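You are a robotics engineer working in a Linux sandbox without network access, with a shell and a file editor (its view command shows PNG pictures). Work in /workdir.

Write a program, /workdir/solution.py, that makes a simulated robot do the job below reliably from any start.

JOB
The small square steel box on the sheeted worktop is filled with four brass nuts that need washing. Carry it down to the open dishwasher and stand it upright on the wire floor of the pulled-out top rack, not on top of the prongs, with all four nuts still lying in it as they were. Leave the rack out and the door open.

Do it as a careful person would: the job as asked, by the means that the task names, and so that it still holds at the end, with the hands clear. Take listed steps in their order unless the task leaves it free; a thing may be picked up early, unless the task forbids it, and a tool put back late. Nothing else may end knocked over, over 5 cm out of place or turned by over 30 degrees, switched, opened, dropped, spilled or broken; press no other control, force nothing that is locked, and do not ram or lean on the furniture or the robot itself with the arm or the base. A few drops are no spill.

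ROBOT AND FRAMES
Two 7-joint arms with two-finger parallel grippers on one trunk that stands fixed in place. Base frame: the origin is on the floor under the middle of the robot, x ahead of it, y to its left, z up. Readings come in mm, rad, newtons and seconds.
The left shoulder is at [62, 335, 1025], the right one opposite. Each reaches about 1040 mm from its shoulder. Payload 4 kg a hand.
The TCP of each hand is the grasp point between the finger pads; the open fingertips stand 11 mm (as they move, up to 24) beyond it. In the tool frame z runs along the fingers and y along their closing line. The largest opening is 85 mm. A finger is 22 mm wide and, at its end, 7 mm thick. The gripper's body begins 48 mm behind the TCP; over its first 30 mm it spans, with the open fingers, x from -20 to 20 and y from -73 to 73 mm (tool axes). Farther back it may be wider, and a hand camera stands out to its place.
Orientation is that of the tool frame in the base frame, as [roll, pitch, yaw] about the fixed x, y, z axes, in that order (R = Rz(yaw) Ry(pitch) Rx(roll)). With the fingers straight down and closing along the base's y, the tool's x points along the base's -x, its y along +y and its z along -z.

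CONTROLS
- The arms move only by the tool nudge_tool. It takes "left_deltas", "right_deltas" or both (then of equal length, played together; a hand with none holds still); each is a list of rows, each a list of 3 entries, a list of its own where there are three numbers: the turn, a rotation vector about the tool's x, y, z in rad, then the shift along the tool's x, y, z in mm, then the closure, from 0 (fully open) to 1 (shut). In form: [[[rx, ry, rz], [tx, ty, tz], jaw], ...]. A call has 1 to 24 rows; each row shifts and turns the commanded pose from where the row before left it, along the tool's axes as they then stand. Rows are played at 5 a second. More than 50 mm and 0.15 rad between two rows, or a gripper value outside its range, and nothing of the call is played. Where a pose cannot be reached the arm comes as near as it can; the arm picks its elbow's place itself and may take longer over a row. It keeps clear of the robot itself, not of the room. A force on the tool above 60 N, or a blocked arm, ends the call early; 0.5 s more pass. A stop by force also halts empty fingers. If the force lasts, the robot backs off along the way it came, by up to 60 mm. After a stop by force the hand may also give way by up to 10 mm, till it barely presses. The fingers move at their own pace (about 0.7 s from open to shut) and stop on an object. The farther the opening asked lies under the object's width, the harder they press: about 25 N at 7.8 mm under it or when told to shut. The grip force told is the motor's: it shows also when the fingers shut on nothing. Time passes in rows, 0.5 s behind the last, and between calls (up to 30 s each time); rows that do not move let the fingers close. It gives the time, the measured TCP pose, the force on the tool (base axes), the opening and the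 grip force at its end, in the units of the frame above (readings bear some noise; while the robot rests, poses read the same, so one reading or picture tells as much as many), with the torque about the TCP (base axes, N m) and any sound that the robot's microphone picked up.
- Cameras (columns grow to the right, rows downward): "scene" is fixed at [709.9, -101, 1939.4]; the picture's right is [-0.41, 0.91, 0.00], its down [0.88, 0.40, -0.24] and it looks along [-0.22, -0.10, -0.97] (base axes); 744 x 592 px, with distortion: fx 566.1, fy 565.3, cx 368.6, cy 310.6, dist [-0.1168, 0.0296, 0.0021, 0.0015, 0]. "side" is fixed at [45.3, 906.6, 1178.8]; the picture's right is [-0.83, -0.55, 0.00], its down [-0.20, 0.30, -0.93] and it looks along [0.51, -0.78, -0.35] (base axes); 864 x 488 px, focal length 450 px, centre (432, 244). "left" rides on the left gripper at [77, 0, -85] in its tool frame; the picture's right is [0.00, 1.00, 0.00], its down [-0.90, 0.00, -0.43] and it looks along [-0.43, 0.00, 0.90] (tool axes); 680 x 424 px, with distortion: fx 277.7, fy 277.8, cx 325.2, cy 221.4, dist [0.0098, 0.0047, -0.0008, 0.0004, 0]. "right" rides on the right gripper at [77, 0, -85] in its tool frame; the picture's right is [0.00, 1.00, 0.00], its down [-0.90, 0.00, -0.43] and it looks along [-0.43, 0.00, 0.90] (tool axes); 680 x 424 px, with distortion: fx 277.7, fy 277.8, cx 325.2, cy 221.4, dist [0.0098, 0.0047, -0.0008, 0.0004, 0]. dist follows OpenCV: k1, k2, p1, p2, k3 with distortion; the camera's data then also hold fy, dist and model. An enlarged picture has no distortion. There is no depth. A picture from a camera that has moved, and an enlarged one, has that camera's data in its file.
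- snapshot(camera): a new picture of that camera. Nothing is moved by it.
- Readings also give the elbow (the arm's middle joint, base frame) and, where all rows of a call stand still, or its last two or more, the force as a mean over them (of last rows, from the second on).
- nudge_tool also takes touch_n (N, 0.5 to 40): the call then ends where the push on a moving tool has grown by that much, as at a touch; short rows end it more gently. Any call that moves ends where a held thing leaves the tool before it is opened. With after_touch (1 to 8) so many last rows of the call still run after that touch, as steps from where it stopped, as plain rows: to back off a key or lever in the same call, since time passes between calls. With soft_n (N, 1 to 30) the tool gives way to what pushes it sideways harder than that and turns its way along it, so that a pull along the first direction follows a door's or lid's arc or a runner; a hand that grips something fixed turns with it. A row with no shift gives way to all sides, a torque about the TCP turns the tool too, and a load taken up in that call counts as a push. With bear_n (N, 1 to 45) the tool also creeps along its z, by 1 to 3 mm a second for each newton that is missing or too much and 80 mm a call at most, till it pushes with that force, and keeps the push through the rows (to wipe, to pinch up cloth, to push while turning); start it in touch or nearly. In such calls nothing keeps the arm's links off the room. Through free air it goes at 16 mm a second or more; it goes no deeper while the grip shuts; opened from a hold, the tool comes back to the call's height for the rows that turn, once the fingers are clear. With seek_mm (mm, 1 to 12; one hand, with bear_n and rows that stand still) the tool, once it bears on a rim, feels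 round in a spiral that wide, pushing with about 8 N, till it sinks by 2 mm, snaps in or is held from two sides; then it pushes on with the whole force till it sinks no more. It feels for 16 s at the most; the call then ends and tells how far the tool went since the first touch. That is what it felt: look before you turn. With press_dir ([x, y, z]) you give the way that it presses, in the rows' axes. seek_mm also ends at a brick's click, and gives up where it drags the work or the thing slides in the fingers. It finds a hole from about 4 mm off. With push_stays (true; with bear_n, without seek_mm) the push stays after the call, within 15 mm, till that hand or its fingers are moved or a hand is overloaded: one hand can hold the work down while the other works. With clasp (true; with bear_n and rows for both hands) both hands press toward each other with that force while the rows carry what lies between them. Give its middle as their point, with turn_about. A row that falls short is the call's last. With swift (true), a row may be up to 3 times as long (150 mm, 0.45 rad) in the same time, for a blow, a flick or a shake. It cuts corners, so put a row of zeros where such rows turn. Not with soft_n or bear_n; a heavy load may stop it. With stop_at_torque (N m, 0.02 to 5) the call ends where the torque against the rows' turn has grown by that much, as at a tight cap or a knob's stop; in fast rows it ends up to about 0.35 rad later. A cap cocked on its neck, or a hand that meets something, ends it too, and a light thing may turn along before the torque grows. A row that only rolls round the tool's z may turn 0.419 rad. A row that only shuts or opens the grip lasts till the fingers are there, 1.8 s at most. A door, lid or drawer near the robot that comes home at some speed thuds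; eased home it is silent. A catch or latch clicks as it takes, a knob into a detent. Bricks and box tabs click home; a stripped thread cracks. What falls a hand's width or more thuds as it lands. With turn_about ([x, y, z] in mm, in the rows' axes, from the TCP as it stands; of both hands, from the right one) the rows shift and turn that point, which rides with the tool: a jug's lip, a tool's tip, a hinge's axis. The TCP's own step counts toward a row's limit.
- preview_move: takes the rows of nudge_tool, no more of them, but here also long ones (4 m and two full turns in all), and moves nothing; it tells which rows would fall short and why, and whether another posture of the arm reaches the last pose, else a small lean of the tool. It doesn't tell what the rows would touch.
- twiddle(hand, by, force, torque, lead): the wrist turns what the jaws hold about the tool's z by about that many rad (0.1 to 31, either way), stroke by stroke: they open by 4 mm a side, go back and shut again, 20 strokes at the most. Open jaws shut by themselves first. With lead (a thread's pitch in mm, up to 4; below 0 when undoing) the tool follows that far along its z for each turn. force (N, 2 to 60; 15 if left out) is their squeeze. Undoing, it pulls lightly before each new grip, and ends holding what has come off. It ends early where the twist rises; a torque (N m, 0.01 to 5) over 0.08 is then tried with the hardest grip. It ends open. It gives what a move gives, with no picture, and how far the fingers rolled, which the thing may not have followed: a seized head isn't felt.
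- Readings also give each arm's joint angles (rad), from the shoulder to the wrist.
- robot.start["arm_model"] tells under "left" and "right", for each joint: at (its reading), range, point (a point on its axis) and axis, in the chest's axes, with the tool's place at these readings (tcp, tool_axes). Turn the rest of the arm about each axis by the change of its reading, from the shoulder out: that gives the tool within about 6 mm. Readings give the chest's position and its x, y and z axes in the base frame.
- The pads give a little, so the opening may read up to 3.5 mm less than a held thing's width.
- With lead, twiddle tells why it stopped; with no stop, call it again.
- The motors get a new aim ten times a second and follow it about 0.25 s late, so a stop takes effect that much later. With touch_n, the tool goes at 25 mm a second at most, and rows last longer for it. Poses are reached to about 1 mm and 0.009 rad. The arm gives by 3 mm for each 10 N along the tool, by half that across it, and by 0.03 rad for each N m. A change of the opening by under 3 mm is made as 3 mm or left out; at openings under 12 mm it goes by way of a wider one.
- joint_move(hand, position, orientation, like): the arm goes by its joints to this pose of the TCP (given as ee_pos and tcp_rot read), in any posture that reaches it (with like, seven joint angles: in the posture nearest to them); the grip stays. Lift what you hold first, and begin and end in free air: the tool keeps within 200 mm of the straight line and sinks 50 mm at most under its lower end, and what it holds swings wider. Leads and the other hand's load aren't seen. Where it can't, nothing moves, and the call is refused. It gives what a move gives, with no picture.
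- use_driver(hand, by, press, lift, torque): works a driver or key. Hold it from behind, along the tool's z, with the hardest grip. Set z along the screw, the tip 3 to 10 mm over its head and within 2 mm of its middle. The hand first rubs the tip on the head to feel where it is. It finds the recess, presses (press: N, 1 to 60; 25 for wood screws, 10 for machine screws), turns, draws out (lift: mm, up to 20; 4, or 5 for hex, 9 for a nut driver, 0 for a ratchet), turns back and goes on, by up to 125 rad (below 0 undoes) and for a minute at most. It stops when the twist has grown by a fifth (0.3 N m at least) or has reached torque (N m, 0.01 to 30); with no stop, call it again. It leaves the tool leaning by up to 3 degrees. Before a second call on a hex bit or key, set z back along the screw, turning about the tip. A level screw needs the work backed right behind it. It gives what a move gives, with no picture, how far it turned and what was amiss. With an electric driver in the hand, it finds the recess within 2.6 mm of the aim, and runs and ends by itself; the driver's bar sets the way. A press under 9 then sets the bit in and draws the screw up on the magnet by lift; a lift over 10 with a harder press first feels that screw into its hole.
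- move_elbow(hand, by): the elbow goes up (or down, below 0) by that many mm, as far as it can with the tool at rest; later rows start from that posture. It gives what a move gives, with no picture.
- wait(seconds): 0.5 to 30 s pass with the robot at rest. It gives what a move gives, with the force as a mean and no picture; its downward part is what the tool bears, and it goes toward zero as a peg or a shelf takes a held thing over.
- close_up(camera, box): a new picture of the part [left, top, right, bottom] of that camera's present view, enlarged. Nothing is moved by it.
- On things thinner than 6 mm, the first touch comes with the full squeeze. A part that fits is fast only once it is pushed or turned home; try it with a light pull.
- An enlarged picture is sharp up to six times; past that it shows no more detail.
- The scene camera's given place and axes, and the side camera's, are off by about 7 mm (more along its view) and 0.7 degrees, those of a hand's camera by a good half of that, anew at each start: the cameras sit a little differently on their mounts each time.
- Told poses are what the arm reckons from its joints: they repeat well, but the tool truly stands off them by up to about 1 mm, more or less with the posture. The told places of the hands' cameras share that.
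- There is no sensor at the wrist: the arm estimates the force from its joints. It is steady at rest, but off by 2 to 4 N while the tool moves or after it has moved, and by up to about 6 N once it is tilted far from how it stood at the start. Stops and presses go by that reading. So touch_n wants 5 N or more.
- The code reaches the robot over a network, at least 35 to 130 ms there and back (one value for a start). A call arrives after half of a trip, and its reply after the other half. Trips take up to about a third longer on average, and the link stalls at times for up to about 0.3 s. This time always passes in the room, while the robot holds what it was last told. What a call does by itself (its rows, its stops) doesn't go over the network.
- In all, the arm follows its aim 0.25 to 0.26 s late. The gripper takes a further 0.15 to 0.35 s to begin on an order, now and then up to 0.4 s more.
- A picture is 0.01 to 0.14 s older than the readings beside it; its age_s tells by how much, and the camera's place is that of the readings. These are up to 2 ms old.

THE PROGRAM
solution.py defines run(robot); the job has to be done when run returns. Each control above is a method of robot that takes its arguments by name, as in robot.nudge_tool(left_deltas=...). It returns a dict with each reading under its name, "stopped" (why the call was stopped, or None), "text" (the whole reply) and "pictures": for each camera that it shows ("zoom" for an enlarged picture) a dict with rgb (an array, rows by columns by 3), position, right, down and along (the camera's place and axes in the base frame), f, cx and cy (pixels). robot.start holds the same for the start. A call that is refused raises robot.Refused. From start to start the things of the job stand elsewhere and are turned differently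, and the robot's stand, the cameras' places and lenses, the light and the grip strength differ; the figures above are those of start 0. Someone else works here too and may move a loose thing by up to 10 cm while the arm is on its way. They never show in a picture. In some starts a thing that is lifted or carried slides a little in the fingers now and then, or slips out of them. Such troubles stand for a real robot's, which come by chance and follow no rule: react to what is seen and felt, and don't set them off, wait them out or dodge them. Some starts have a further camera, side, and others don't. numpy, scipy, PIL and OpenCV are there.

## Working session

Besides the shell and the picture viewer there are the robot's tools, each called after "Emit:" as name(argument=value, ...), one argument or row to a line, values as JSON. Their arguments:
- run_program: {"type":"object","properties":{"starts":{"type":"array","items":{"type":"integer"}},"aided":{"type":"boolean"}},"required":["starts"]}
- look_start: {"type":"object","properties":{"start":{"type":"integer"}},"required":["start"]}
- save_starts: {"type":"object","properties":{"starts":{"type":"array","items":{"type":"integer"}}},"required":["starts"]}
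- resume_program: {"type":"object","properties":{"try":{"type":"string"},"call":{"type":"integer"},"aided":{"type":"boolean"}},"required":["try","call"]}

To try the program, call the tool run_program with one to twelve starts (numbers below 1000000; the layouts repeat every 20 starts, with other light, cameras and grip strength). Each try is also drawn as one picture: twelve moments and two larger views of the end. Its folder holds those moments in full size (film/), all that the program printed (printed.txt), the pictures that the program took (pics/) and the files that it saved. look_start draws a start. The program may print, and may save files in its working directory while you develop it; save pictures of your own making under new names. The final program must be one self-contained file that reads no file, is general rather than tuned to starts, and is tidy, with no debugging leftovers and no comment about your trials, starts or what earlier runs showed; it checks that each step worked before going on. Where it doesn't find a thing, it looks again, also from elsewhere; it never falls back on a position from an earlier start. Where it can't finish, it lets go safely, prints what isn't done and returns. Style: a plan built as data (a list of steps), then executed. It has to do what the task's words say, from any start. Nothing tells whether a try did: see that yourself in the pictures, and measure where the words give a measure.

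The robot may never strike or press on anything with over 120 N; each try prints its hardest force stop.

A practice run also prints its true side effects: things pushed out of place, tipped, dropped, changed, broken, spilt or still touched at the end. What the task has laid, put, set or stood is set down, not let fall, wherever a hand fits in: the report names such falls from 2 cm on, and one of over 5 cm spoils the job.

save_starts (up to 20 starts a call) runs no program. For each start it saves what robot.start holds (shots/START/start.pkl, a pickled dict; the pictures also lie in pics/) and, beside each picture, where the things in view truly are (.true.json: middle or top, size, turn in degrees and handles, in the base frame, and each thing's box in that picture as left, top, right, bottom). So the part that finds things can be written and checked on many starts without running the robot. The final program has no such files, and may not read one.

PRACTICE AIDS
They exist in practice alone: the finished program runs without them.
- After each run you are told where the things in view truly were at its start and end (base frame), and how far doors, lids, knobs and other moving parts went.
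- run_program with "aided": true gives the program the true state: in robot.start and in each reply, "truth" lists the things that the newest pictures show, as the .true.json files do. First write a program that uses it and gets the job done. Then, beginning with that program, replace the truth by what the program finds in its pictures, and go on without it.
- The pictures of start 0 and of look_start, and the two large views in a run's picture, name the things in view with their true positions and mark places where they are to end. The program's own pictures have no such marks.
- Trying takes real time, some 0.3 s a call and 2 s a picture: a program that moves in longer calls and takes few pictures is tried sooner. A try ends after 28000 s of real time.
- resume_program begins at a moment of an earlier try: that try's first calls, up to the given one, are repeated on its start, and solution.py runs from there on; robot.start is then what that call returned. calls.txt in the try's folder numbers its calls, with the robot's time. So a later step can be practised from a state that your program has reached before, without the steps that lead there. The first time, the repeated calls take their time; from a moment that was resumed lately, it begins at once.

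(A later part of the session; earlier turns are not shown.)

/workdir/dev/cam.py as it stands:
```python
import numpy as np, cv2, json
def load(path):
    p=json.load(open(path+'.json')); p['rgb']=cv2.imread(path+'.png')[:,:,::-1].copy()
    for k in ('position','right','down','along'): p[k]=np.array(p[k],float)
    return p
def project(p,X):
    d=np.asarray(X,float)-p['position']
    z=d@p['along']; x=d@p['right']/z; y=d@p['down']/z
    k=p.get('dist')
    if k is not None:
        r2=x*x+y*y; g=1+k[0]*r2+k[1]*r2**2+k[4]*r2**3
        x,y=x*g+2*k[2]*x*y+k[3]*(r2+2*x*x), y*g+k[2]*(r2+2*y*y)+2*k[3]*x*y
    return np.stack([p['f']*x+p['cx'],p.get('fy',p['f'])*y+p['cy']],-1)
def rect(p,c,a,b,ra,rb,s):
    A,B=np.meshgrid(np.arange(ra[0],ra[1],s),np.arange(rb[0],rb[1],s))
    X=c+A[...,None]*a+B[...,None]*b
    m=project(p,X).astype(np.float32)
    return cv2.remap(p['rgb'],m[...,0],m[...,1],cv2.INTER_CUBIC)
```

View /workdir/pics/a.png

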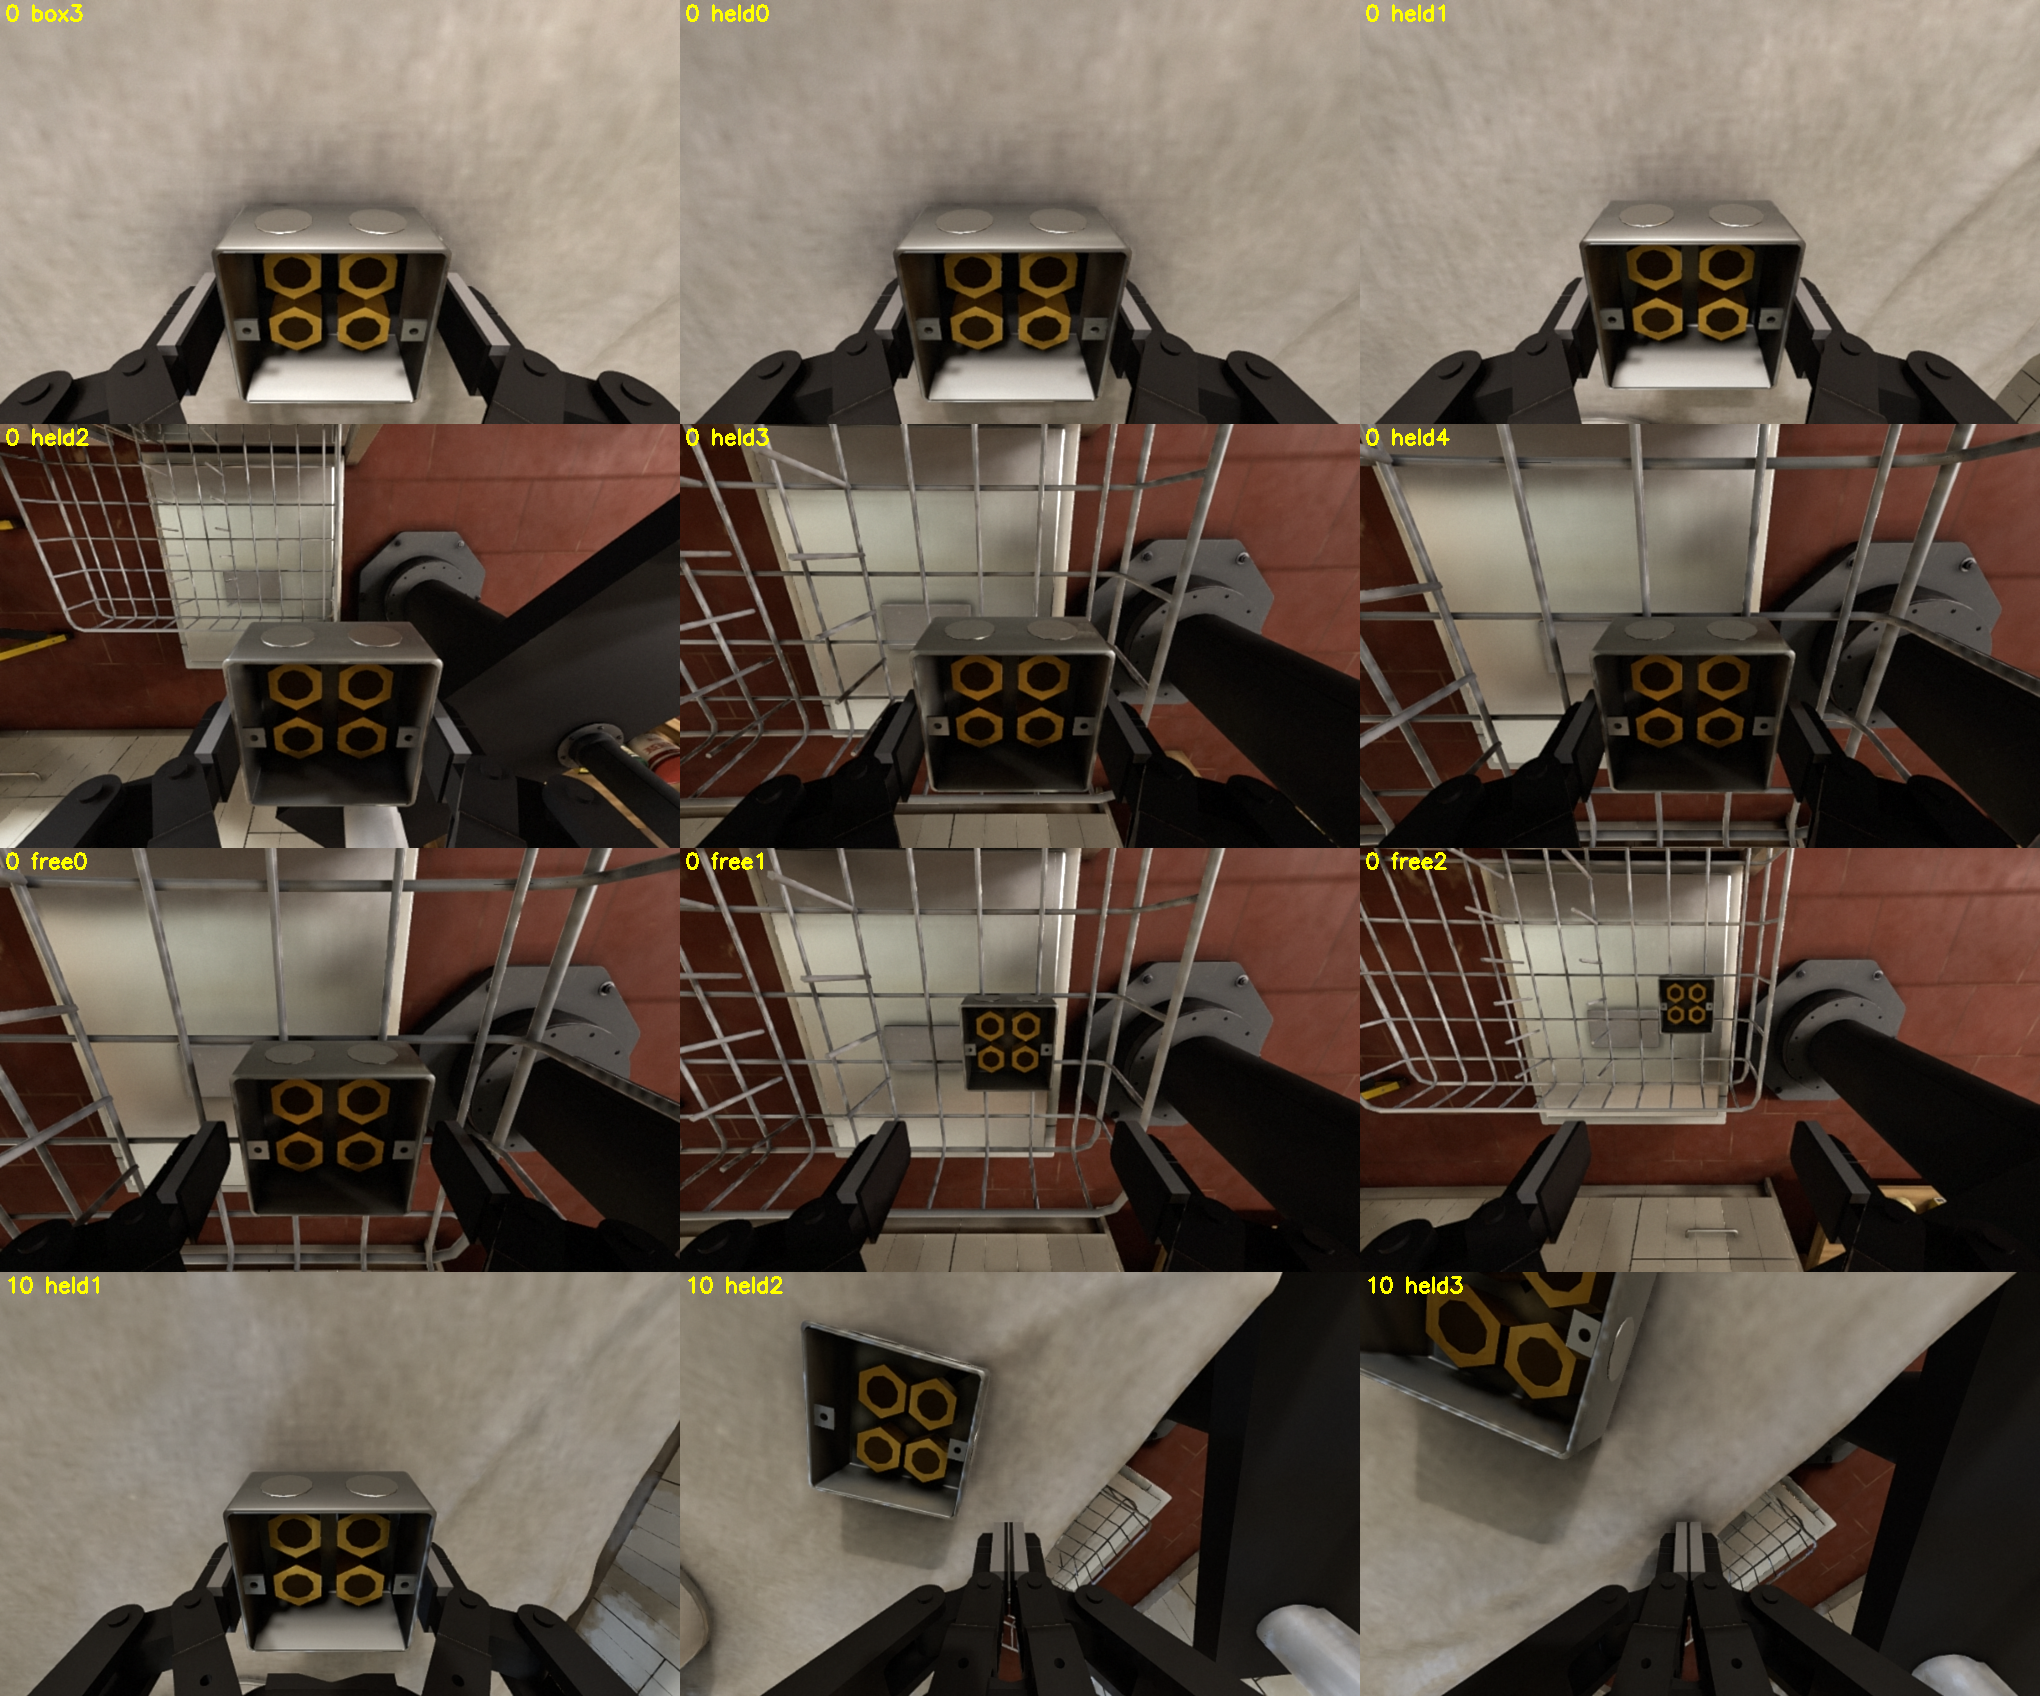

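```bash
cd /workdir; cat > dev/aided2.py <<'E'
import numpy as np, pickle
from scipy.spatial.transform import Rotation as Rot

def pose(r,h):
    return np.array(r[h+'_ee_pos'],float), Rot.from_euler('xyz',r[h+'_tcp_rot']).as_matrix()
def down(yaw_deg,pitch=0):
    return (Rot.from_euler('z',yaw_deg,degrees=True)*Rot.from_euler('x',np.pi)*Rot.from_euler('y',pitch,degrees=True)).as_matrix()
def rows(p0,R0,p1,R1,jaw,step=40,turn=0.12):
    rv=Rot.from_matrix(R0.T@R1).as_rotvec()
    n=max(2,int(np.ceil(1.35*max(np.linalg.norm(p1-p0)/step,np.linalg.norm(rv)/turn))))
    w=np.minimum(1,np.minimum(np.arange(n)+1,n-np.arange(n))/(0.25*n+1)); w=w/w.sum()
    out=[];R=R0
    for k in w:
        out.append([(rv*k).tolist(),(R.T@(p1-p0)*k).tolist(),jaw])
        R=R@Rot.from_rotvec(rv*k).as_matrix()
    return out
class Lost(Exception): pass
def run(robot):
    st={'r':robot.start}
    log=[]
    def rec(tag,r):
        st['r']=r
        log.append((tag,r))
        if r['stopped']: print(tag,'t',r['time_s'],r['stopped'][:70],r['right_ee_pos'],r['right_opening'])
        return r
    def go(tag,p,R,jaw=0,step=40,**kw):
        p0,R0=pose(st['r'],'right')
        rs=rows(p0,R0,np.array(p,float),R,jaw,step)
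        for i in range(0,len(rs),24):
            r=rec(tag,robot.nudge_tool(right_deltas=rs[i:i+24],**kw))
            if r['stopped'] or (jaw and r['right_opening']<64): raise Lost()
        p2,R2=pose(r,'right')
        if np.linalg.norm(p2-p)>4: print(tag,'ERR',np.round(p2-p,1),np.round(Rot.from_matrix(R.T@R2).as_rotvec(),3))
    def snap(tag,c='right'):
        r=robot.snapshot(camera=c); log.append((tag,dict(st['r'],**r)))
        t={t['name']:t for t in r['truth']}.get('steel back box')
        if t and tag.startswith('held'):
            p,R=pose(st['r'],'right'); print(tag,st['r']['time_s'],np.round(R.T@(t['centre']-p)),t['tilt'],end='; ')
        return t
    T={t['name']:t for t in robot.start['truth']}
    b=np.array(T['steel back box']['centre']); k=np.array(T['top dishwasher rack floor']['top'])
    u=np.array([1,1,0])/2**.5; v=np.array([-1,1,0])/2**.5; z=np.array([0,0,1.])
    rec('park',robot.joint_move(hand='left',position=[300,600,1150],orientation=[np.pi,0,-np.pi/2],like=[-0.85,0.15,0,1.45,0,1.55,2.3]))
    snap('left_park','left')
    q=k-159*u+100*v
    w=k-215*u+85*v; w[2]=970
    rec('via',robot.joint_move(hand='right',position=[350,-120,1090],orientation=[np.pi,0,-np.pi/2],like=[0.6,0.15,0,1.55,0,1.45,-2.2]))
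    snap('ready')
    go('w',w+30*z,down(315))
    snap('rack_high'); t=snap('scene2','scene')
    go('rack1',q+335*z,down(315)); snap('rack1')
    go('rack2',q+160*z,down(315)); snap('rack2')
    go('w',w+40*z,down(290))
    try:
      for attempt in range(4):
        try:
            for j in range(4):
                yaw=(t['yaw']-215)%90+215
                go('box1',b+110*z,down(yaw)); t=snap('box1')
                d=np.array(t['centre'])-b; b=b+d
                if np.linalg.norm(d)>2: print('MOVED at box1',d,t['yaw'],st['r']['time_s']); continue
                go('box2',b+55*z,down(yaw)); t=snap('box2')
                d=np.array(t['centre'])-b; b=b+d
                if np.linalg.norm(d)>2: print('MOVED at box2',d,t['yaw'],st['r']['time_s']); continue
                break
            g=b+3.5*z
            go('grasp',g,down(yaw),step=14); snap('box3')
            rec('close',robot.nudge_tool(right_deltas=[[[0,0,0],[0,0,0],1]]*2)); print('closed',st['r']['time_s'],st['r']['right_opening'],st['r']['right_gripper_force'],end='; ')
            go('lift',g+38*z,down(yaw),1,step=18); snap('held1')
            go('carry',w,down(315),1,step=42); snap('held2')
            go('carry2',q+120*z,down(315),1,step=42); t=snap('held3')
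            off=st['r']['right_ee_pos'][2]-t['centre'][2]+17.5
            go('lower',q+(off+10)*z,down(315),1,step=25); snap('held4')
            rec('touch',robot.nudge_tool(right_deltas=[[[0,0,0],[0,0,1.5],1]]*14,touch_n=6)); snap('held5')
            break
        except Lost:
            p,R=pose(st['r'],'right')
            t=snap('lost'); print('LOST',t)
            go('rise',p+70*z,R); t=snap('lost2') or snap('lost3','scene')
            if t is None or t['tilt']>10 or t['centre'][2]<800: return
            b=np.array(t['centre'])
      rec('open',robot.nudge_tool(right_deltas=[[[0,0,0],[0,0,0],0]]*2)); snap('free0')
      p=pose(st['r'],'right')[0]
      go('up',p+110*z,down(315),0,step=25); snap('free1')
      go('up',q+300*z,down(315),0); snap('free2')
    finally:
      pickle.dump([('start',robot.start)]+log,open('log.pkl','wb'))
E
cp dev/aided2.py solution.py
```

```text
(no output)
```

Emit:
run_program(
  starts=[21,22,24,25,26,27,28,29],
  aided=true,
)

```text
start 21: the program ran to its end; ended at 55 s after 35 calls; force stops 0; side effects: none; picture: runs/005_start21/film.png
truly, at the start (base frame, mm): steel back box middle [627.0, -245.0, 929.0], turned -45.0 degrees; top dishwasher rack floor top [591.0, 236.0, 485.0], turned -135.0 degrees; brass cap nut middle [608.0, -245.0, 923.0], turned -45.0 degrees; brass cap nut middle [627.0, -225.0, 923.0], turned -45.0 degrees; brass cap nut middle [627.0, -265.0, 923.0], turned -45.0 degrees; brass cap nut middle [647.0, -245.0, 923.0], turned -45.0 degrees
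truly, at the end (base frame, mm): steel back box middle [407.0, 194.0, 502.0], turned 45.0 degrees; top dishwasher rack floor top [591.0, 236.0, 485.0], turned -135.0 degrees; brass cap nut middle [427.0, 194.0, 496.0], turned 45.0 degrees; brass cap nut middle [407.0, 214.0, 496.0], turned 45.0 degrees; brass cap nut middle [407.0, 174.0, 496.0], turned 45.0 degrees; brass cap nut middle [387.0, 194.0, 496.0], turned 45.0 degrees; top dishwasher rack middle [591.0, 236.0, 494.0], slid to 410.0 (shut 0.0, open 410.0)
truly, parts that move: top dishwasher rack slides from 0 (shut) to 410 (open) mm: 410 at the start, 410 to 410 on the way, 410 at the end; paint tin handle turns from -100 (shut) to 100 (open) degrees: -0 at the start, -0 to -0 on the way, -0 at the end; dehumidifier power switch turns from -12 (shut) to 12 (open) degrees: -12 at the start, -12 to -12 on the way, -12 at the end; dishwasher door turns from 0 (shut) to 88 (open) degrees: 88 at the start, 88 to 88 on the way, 88 at the end
closed 36.9 70.1 21.9; held1 38.0 [-0. -0.  3.] 1; held2 42.3 [-1.  0.  3.] 0; held3 45.3 [-1.  0.  3.] 0; held4 47.0 [-1. -0.  4.] 0; touch t 49.9 stopped in row 11 (right hand): the force on the tool changed by as mu [408.4, 194.3, 506.1] 70.1
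held5 49.9 [-1. -0.  4.] 0;

start 22: the program ran to its end; ended at 56 s after 35 calls; force stops 0; side effects: none; picture: runs/005_start22/film.png
truly, at the start (base frame, mm): steel back box middle [587.0, -276.0, 929.0], turned -45.0 degrees; top dishwasher rack floor top [591.0, 166.0, 485.0], turned -135.0 degrees; brass cap nut middle [567.0, -276.0, 923.0], turned -45.0 degrees; brass cap nut middle [587.0, -256.0, 923.0], turned -45.0 degrees; brass cap nut middle [587.0, -295.0, 923.0], turned -45.0 degrees; brass cap nut middle [607.0, -276.0, 923.0], turned -45.0 degrees
truly, at the end (base frame, mm): steel back box middle [408.0, 124.0, 502.0], turned 45.0 degrees; top dishwasher rack floor top [591.0, 166.0, 485.0], turned -135.0 degrees; brass cap nut middle [428.0, 124.0, 496.0], turned 45.0 degrees; brass cap nut middle [408.0, 144.0, 496.0], turned 45.0 degrees; brass cap nut middle [408.0, 104.0, 496.0], turned 45.0 degrees; brass cap nut middle [388.0, 124.0, 496.0], turned 45.0 degrees; top dishwasher rack middle [591.0, 166.0, 494.0], slid to 410.0 (shut 0.0, open 410.0)
truly, parts that move: top dishwasher rack slides from 0 (shut) to 410 (open) mm: 410 at the start, 410 to 410 on the way, 410 at the end; paint tin handle turns from -100 (shut) to 100 (open) degrees: -0 at the start, -0 to -0 on the way, -0 at the end; dehumidifier power switch turns from -12 (shut) to 12 (open) degrees: -12 at the start, -12 to -12 on the way, -12 at the end; dishwasher door turns from 0 (shut) to 88 (open) degrees: 88 at the start, 88 to 88 on the way, 88 at the end
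closed 37.6 70.0 32.4; held1 38.8 [-0. -0.  4.] 0; held2 43.0 [-1. -0.  4.] 0; held3 46.1 [-0.  0.  8.] 0; held4 47.8 [-1.  1.  7.] 0; touch t 50.7 stopped in row 11 (right hand): the force on the tool changed by as mu [408.6, 124.9, 509.9] 70.0
held5 50.7 [-0.  0.  7.] 0;

start 24: the program ran to its end; ended at 57 s after 35 calls; force stops 0; side effects: none; picture: runs/005_start24/film.png
truly, at the start (base frame, mm): steel back box middle [619.0, -238.0, 929.0], turned -45.0 degrees; top dishwasher rack floor top [591.0, 236.0, 485.0], turned -135.0 degrees; brass cap nut middle [600.0, -238.0, 923.0], turned -45.0 degrees; brass cap nut middle [619.0, -218.0, 923.0], turned -45.0 degrees; brass cap nut middle [619.0, -257.0, 923.0], turned -45.0 degrees; brass cap nut middle [639.0, -238.0, 923.0], turned -45.0 degrees
truly, at the end (base frame, mm): steel back box middle [407.0, 195.0, 502.0], turned 45.0 degrees; top dishwasher rack floor top [591.0, 236.0, 485.0], turned -135.0 degrees; brass cap nut middle [388.0, 195.0, 496.0], turned 45.0 degrees; brass cap nut middle [407.0, 215.0, 496.0], turned 45.0 degrees; brass cap nut middle [408.0, 175.0, 496.0], turned 45.0 degrees; brass cap nut middle [427.0, 195.0, 496.0], turned 45.0 degrees; top dishwasher rack middle [591.0, 236.0, 494.0], slid to 410.0 (shut 0.0, open 410.0)
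truly, parts that move: top dishwasher rack slides from 0 (shut) to 410 (open) mm: 410 at the start, 410 to 410 on the way, 410 at the end; paint tin handle turns from -100 (shut) to 100 (open) degrees: -0 at the start, -0 to -0 on the way, -0 at the end; dehumidifier power switch turns from -12 (shut) to 12 (open) degrees: -12 at the start, -12 to -12 on the way, -12 at the end; dishwasher door turns from 0 (shut) to 88 (open) degrees: 88 at the start, 88 to 88 on the way, 88 at the end
closed 38.2 69.9 37.4; held1 39.4 [0. 1. 3.] 0; held2 43.8 [-0.  1.  7.] 0; held3 47.0 [-0. -0. 13.] 1; held4 48.9 [-1. -0. 12.] 1; touch t 51.6 stopped in row 10 (right hand): the force on the tool changed by as mu [408.2, 195.2, 515.1] 69.9
held5 51.6 [-1. -0. 12.] 1;

start 25: the program ran to its end; ended at 44 s after 35 calls; force stops 0; side effects: none; picture: runs/005_start25/film.png
truly, at the start (base frame, mm): steel back box middle [594.0, -212.0, 929.0], turned -45.0 degrees; top dishwasher rack floor top [591.0, 236.0, 485.0], turned -135.0 degrees; dehumidifier fan dial middle [375.0, -615.0, 811.0], turned to 0.0 degrees (shut 0.0, open 90.0); dehumidifier power switch middle [439.0, -538.0, 803.0], turned to -12.0 degrees (shut -12.0, open 12.0)
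truly, at the end (base frame, mm): steel back box middle [408.0, 194.0, 502.0], turned 45.0 degrees; top dishwasher rack floor top [591.0, 236.0, 485.0], turned -135.0 degrees; brass cap nut middle [408.0, 213.0, 496.0], turned 45.0 degrees; brass cap nut middle [388.0, 194.0, 496.0], turned 45.0 degrees; brass cap nut middle [428.0, 193.0, 496.0], turned 45.0 degrees; brass cap nut middle [408.0, 174.0, 496.0], turned 45.0 degrees; top dishwasher rack middle [591.0, 236.0, 494.0], slid to 410.0 (shut 0.0, open 410.0)
truly, parts that move: dehumidifier fan dial turns from 0 (shut) to 90 (open) degrees: 0 at the start, 0 to 0 on the way, 0 at the end; dehumidifier power switch turns from -12 (shut) to 12 (open) degrees: -12 at the start, -12 to -12 on the way, -12 at the end; top dishwasher rack slides from 0 (shut) to 410 (open) mm: 410 at the start, 410 to 410 on the way, 410 at the end; paint tin handle turns from -100 (shut) to 100 (open) degrees: -0 at the start, -0 to -0 on the way, -0 at the end; dishwasher door turns from 0 (shut) to 88 (open) degrees: 88 at the start, 88 to 88 on the way, 88 at the end
closed 25.2 69.9 32.4; held1 26.4 [ 1. -0.  4.] 0; held2 30.8 [ 1. -0.  8.] 0; held3 33.8 [ 1. -1.  9.] 0; held4 35.4 [1. 0. 9.] 1; touch t 38.2 stopped in row 11 (right hand): the force on the tool changed by as mu [408.3, 194.8, 511.5] 69.9
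held5 38.2 [ 0. -1.  8.] 1;

start 26: the program ran to its end; ended at 56 s after 35 calls; force stops 0; side effects: none; picture: runs/005_start26/film.png
truly, at the start (base frame, mm): steel back box middle [595.0, -284.0, 929.0], turned -45.0 degrees; top dishwasher rack floor top [591.0, 166.0, 485.0], turned -135.0 degrees; brass cap nut middle [576.0, -284.0, 923.0], turned -45.0 degrees; brass cap nut middle [595.0, -264.0, 923.0], turned -45.0 degrees; brass cap nut middle [596.0, -304.0, 923.0], turned -45.0 degrees; brass cap nut middle [615.0, -284.0, 923.0], turned -45.0 degrees
truly, at the end (base frame, mm): steel back box middle [406.0, 126.0, 502.0], turned 45.0 degrees; top dishwasher rack floor top [591.0, 166.0, 485.0], turned -135.0 degrees; brass cap nut middle [426.0, 126.0, 496.0], turned 45.0 degrees; brass cap nut middle [406.0, 106.0, 496.0], turned 45.0 degrees; brass cap nut middle [406.0, 145.0, 496.0], turned 45.0 degrees; brass cap nut middle [386.0, 125.0, 496.0], turned 45.0 degrees; top dishwasher rack middle [591.0, 166.0, 494.0], slid to 410.0 (shut 0.0, open 410.0)
truly, parts that move: top dishwasher rack slides from 0 (shut) to 410 (open) mm: 410 at the start, 410 to 410 on the way, 410 at the end; paint tin handle turns from -100 (shut) to 100 (open) degrees: -0 at the start, -0 to -0 on the way, -0 at the end; dehumidifier power switch turns from -12 (shut) to 12 (open) degrees: -12 at the start, -12 to -12 on the way, -12 at the end; dishwasher door turns from 0 (shut) to 88 (open) degrees: 88 at the start, 88 to 88 on the way, 88 at the end
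closed 37.5 70.0 25.4; held1 38.7 [-1.  1.  3.] 1; held2 43.0 [-2. -0.  8.] 0; held3 46.0 [-1. -0.  8.] 0; held4 47.6 [-2.  0.  8.] 0; touch t 50.4 stopped in row 10 (right hand): the force on the tool changed by as mu [408.4, 124.9, 510.9] 70.0
held5 50.4 [-2.  0.  9.] 0;

start 27: the program ran to its end; ended at 78 s after 59 calls; force stops 0; side effects: none; picture: runs/005_start27/film.png
truly, at the start (base frame, mm): steel back box middle [636.0, -183.0, 929.0], turned -45.0 degrees; top dishwasher rack floor top [626.0, 272.0, 485.0], turned -135.0 degrees; brass cap nut middle [616.0, -183.0, 923.0], turned -45.0 degrees; brass cap nut middle [636.0, -203.0, 923.0], turned -45.0 degrees; brass cap nut middle [636.0, -163.0, 923.0], turned -45.0 degrees; brass cap nut middle [656.0, -183.0, 923.0], turned -45.0 degrees
truly, at the end (base frame, mm): steel back box middle [441.0, 230.0, 502.0], turned 45.0 degrees; top dishwasher rack floor top [626.0, 272.0, 485.0], turned -135.0 degrees; brass cap nut middle [433.0, 239.0, 496.0], turned 44.0 degrees; brass cap nut middle [454.0, 221.0, 496.0], turned 54.0 degrees; brass cap nut middle [420.0, 223.0, 496.0], turned 44.0 degrees; brass cap nut middle [440.0, 203.0, 496.0], turned 68.0 degrees; top dishwasher rack middle [626.0, 272.0, 494.0], slid to 410.0 (shut 0.0, open 410.0)
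truly, parts that move: top dishwasher rack slides from 0 (shut) to 410 (open) mm: 410 at the start, 410 to 410 on the way, 410 at the end; paint tin handle turns from -100 (shut) to 100 (open) degrees: -0 at the start, -0 to -0 on the way, -0 at the end; dehumidifier power switch turns from -12 (shut) to 12 (open) degrees: -12 at the start, -12 to -12 on the way, -12 at the end; dishwasher door turns from 0 (shut) to 88 (open) degrees: 88 at the start, 88 to 88 on the way, 88 at the end
closed 37.7 69.8 28.7; held1 38.9 [ 0. -0.  5.] 0; carry t 41.5 stopped in row 7 (right hand): the held thing left the tool; the comma [572.8, -80.7, 969.3] 0.0
LOST {'name': 'steel back box', 'centre': [625.0, -136.0, 932.0], 'size': [70.0, 70.0, 35.0], 'yaw': -15.0, 'tilt': 3, 'foot_top_z': [912.0, 952.0]}
closed 49.6 69.8 28.8; lift t 51.2 stopped in row 3 (right hand): the held thing left the tool; the comma [624.9, -136.2, 973.2] 59.0
LOST {'name': 'steel back box', 'centre': [629.0, -136.0, 932.0], 'size': [70.0, 70.0, 35.0], 'yaw': -15.0, 'tilt': 4, 'foot_top_z': [912.0, 952.0]}
closed 59.9 70.6 28.7; held1 61.1 [-1. -1.  4.] 4; held2 64.6 [-2.  0.  4.] 4; held3 67.8 [-1.  1.  4.] 3; held4 69.6 [-1.  1.  3.] 3; touch t 72.3 stopped in row 10 (right hand): the force on the tool changed by as mu [442.7, 229.8, 507.6] 69.8
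held5 72.3 [-1.  1.  4.] 2;

start 28: the program ran to its end; ended at 54 s after 35 calls; force stops 0; side effects: none; picture: runs/005_start28/film.png
truly, at the start (base frame, mm): steel back box middle [574.0, -262.0, 929.0], turned -45.0 degrees; top dishwasher rack floor top [556.0, 201.0, 485.0], turned -135.0 degrees; brass cap nut middle [554.0, -262.0, 923.0], turned -45.0 degrees; brass cap nut middle [574.0, -242.0, 923.0], turned -45.0 degrees; brass cap nut middle [574.0, -282.0, 923.0], turned -45.0 degrees; brass cap nut middle [593.0, -262.0, 923.0], turned -45.0 degrees; paint tin handle middle [817.0, -131.0, 1081.0], turned to -0.0 degrees (shut -100.0, open 100.0); paint tin middle [817.0, -131.0, 984.0], turned -37.0 degrees
truly, at the end (base frame, mm): steel back box middle [374.0, 160.0, 502.0], turned 45.0 degrees; top dishwasher rack floor top [556.0, 201.0, 485.0], turned -135.0 degrees; brass cap nut middle [373.0, 140.0, 496.0], turned 45.0 degrees; brass cap nut middle [393.0, 159.0, 496.0], turned 45.0 degrees; brass cap nut middle [354.0, 160.0, 496.0], turned 45.0 degrees; brass cap nut middle [374.0, 179.0, 496.0], turned 45.0 degrees; top dishwasher rack middle [556.0, 201.0, 494.0], slid to 410.0 (shut 0.0, open 410.0)
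truly, parts that move: paint tin handle turns from -100 (shut) to 100 (open) degrees: -0 at the start, -0 to -0 on the way, -0 at the end; top dishwasher rack slides from 0 (shut) to 410 (open) mm: 410 at the start, 410 to 410 on the way, 410 at the end; dehumidifier power switch turns from -12 (shut) to 12 (open) degrees: -12 at the start, -12 to -12 on the way, -12 at the end; dishwasher door turns from 0 (shut) to 88 (open) degrees: 88 at the start, 88 to 88 on the way, 88 at the end
closed 35.9 70.0 39.5; held1 37.1 [-0. -0.  4.] 0; held2 41.4 [1. 0. 4.] 0; held3 44.4 [ 1. -0.  3.] 0; held4 46.0 [1. 1. 3.] 0; touch t 48.7 stopped in row 10 (right hand): the force on the tool changed by as mu [373.4, 160.5, 506.2] 70.0
held5 48.7 [ 1. -0.  4.] 0;

start 29: the program ran to its end; ended at 45 s after 35 calls; force stops 0; side effects: none; picture: runs/005_start29/film.png
truly, at the start (base frame, mm): steel back box middle [658.0, -206.0, 929.0], turned -45.0 degrees; top dishwasher rack floor top [626.0, 272.0, 485.0], turned -135.0 degrees; dehumidifier fan dial middle [410.0, -580.0, 811.0], turned to 0.0 degrees (shut 0.0, open 90.0); dehumidifier power switch middle [474.0, -502.0, 803.0], turned to -12.0 degrees (shut -12.0, open 12.0)
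truly, at the end (base frame, mm): steel back box middle [443.0, 231.0, 502.0], turned 45.0 degrees; top dishwasher rack floor top [626.0, 272.0, 485.0], turned -135.0 degrees; brass cap nut middle [443.0, 211.0, 496.0], turned 45.0 degrees; brass cap nut middle [423.0, 231.0, 496.0], turned 45.0 degrees; brass cap nut middle [463.0, 231.0, 496.0], turned 45.0 degrees; brass cap nut middle [443.0, 251.0, 496.0], turned 45.0 degrees; top dishwasher rack middle [626.0, 272.0, 494.0], slid to 410.0 (shut 0.0, open 410.0)
truly, parts that move: dehumidifier fan dial turns from 0 (shut) to 90 (open) degrees: 0 at the start, 0 to 0 on the way, 0 at the end; dehumidifier power switch turns from -12 (shut) to 12 (open) degrees: -12 at the start, -12 to -12 on the way, -12 at the end; top dishwasher rack slides from 0 (shut) to 410 (open) mm: 410 at the start, 410 to 410 on the way, 410 at the end; paint tin handle turns from -100 (shut) to 100 (open) degrees: -0 at the start, -0 to -0 on the way, -0 at the end; dishwasher door turns from 0 (shut) to 88 (open) degrees: 88 at the start, 88 to 88 on the way, 88 at the end
closed 27.1 69.9 43.5; held1 28.3 [-1. -0.  3.] 0; held2 32.6 [-0. -0.  7.] 0; held3 35.6 [-0. -0. 11.] 1; held4 37.7 [-1. -0. 15.] 1; touch t 40.0 stopped in row 8 (right hand): the force on the tool changed by as muc [443.9, 231.1, 518.1] 69.9
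held5 40.0 [-0. -1. 15.] 1;
```

```bash
cd /workdir; python3 - <<'E'
import pickle,cv2,numpy as np
rows=[]
for s in (21,22,24,25,26,28,29):
    L=dict(pickle.load(open(f'runs/005_start{s}/log.pkl','rb')))
    ims=[]
    for t,(x,y,w) in (('box1',(255,85,150)),('box2',(235,130,190)),('box3',(180,130,294)),('held2',(180,130,294)),('held4',(180,130,294)),('free1',(245,105,170))):
        im=L[t]['pictures']['right']['rgb'][y:y+w,x:x+w,::-1]; im=cv2.resize(im,(290,290),interpolation=cv2.INTER_CUBIC); cv2.putText(im,f'{s} {t}',(5,15),0,0.5,(0,255,255),1); ims.append(im)
    rows.append(np.hstack(ims))
cv2.imwrite('pics/a.png',np.vstack(rows))
E
```

```text
(no output)
```

View /workdir/pics/a.png

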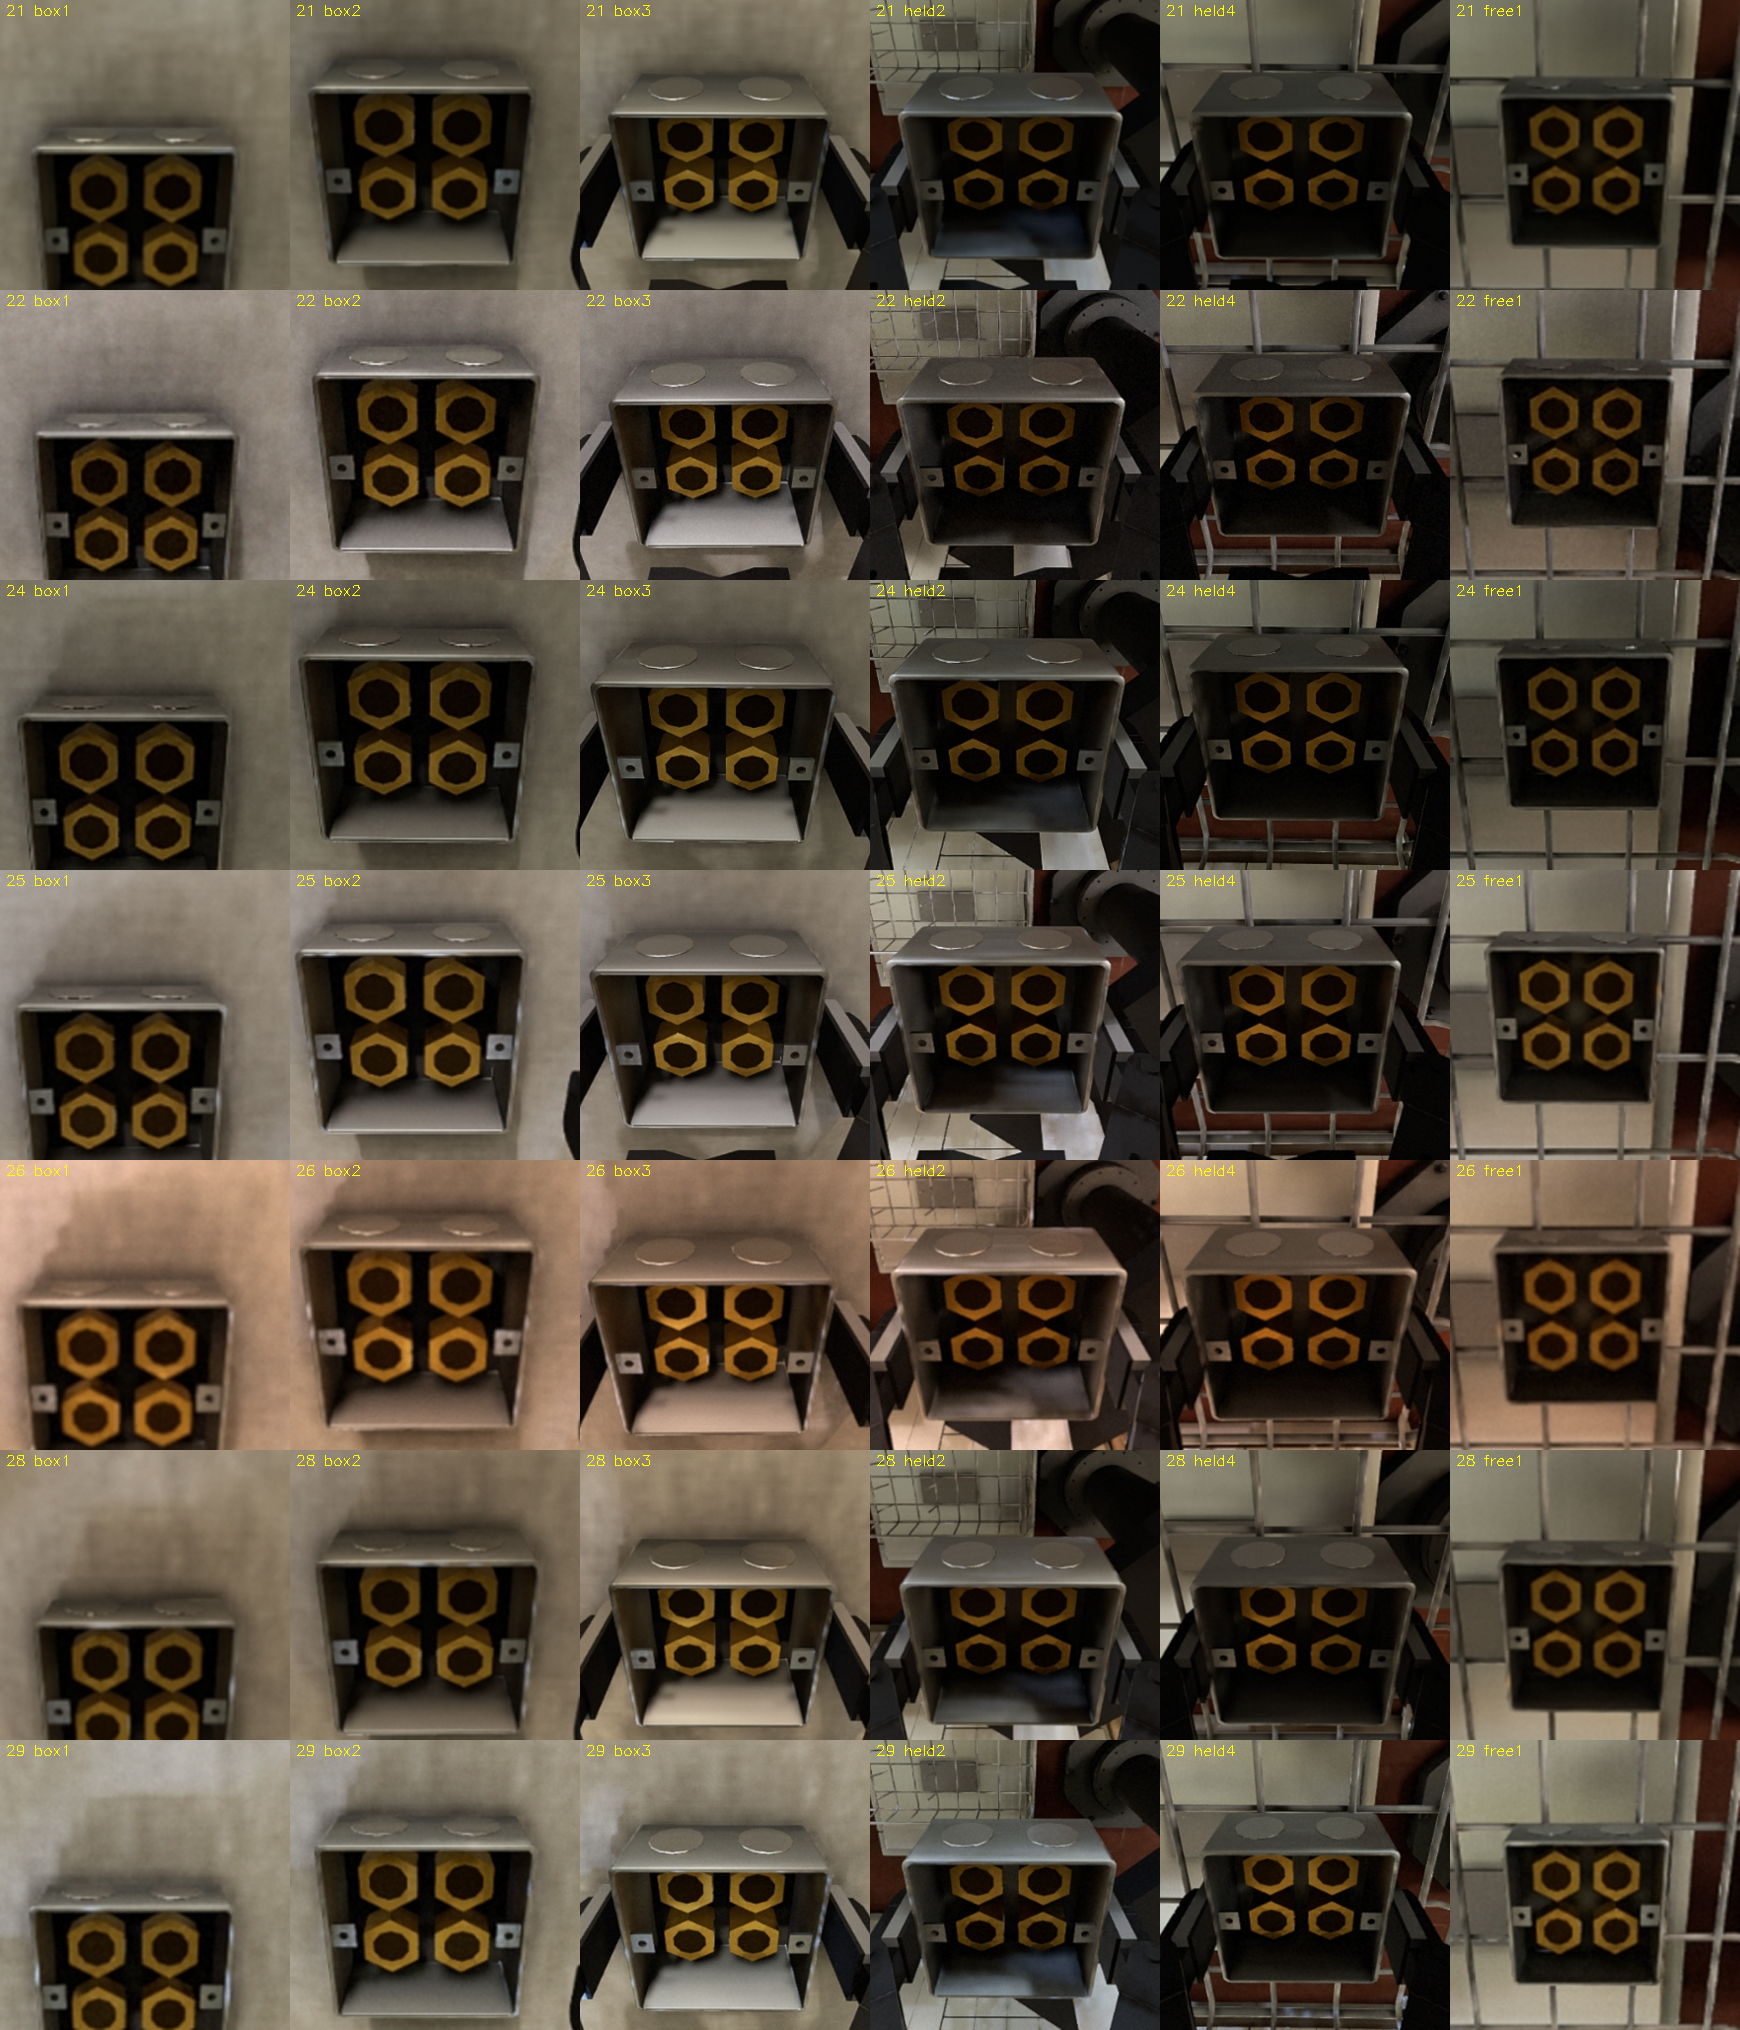

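```bash
cd /workdir; cat > dev/data.py <<'E'
import pickle,glob,numpy as np
from scipy.spatial.transform import Rotation as Rot
def logs(pattern='runs/00[45]_start*/log.pkl'):
    for f in sorted(glob.glob(pattern)):
        yield f.split('/')[1],pickle.load(open(f,'rb'))
def pose(r,h='right'):
    return np.array(r[h+'_ee_pos'],float), Rot.from_euler('xyz',r[h+'_tcp_rot']).as_matrix()
def thing(r,key):
    return next((t for t in r.get('truth',[]) if key in t['name']),None)
E
python3 - <<'E'
import sys; sys.path.insert(0,'dev')
from cam import *; from data import *
out=[]
for n,L in list(logs())[0:12:3]:
    r=dict(L)['box1']; p=r['pictures']['right']; P,R=pose(r)
    S=4
    im=cv2.resize(p['rgb'][240:424,90:590,::-1],None,fx=S,fy=S,interpolation=cv2.INTER_CUBIC)
    im=(255*(im/255.)**0.6).astype(np.uint8)
    for sg in (1,-1):
        c=np.array([[x,sg*y,z] for x in (-11,11) for y in (42.5,49.5) for z in (-26.5,11)])
        q=(project(p,P+c@R.T)-[90,240]+.5)*S-.5
        for i in range(8):
            for b in (1,2,4):
                if not i&b: cv2.line(im,tuple(q[i].astype(int)),tuple(q[i|b].astype(int)),(0,255,0),1)
    out.append(im[60:560])
cv2.imwrite('pics/a.png',np.vstack(out))
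E
```

```text
(no output)
```

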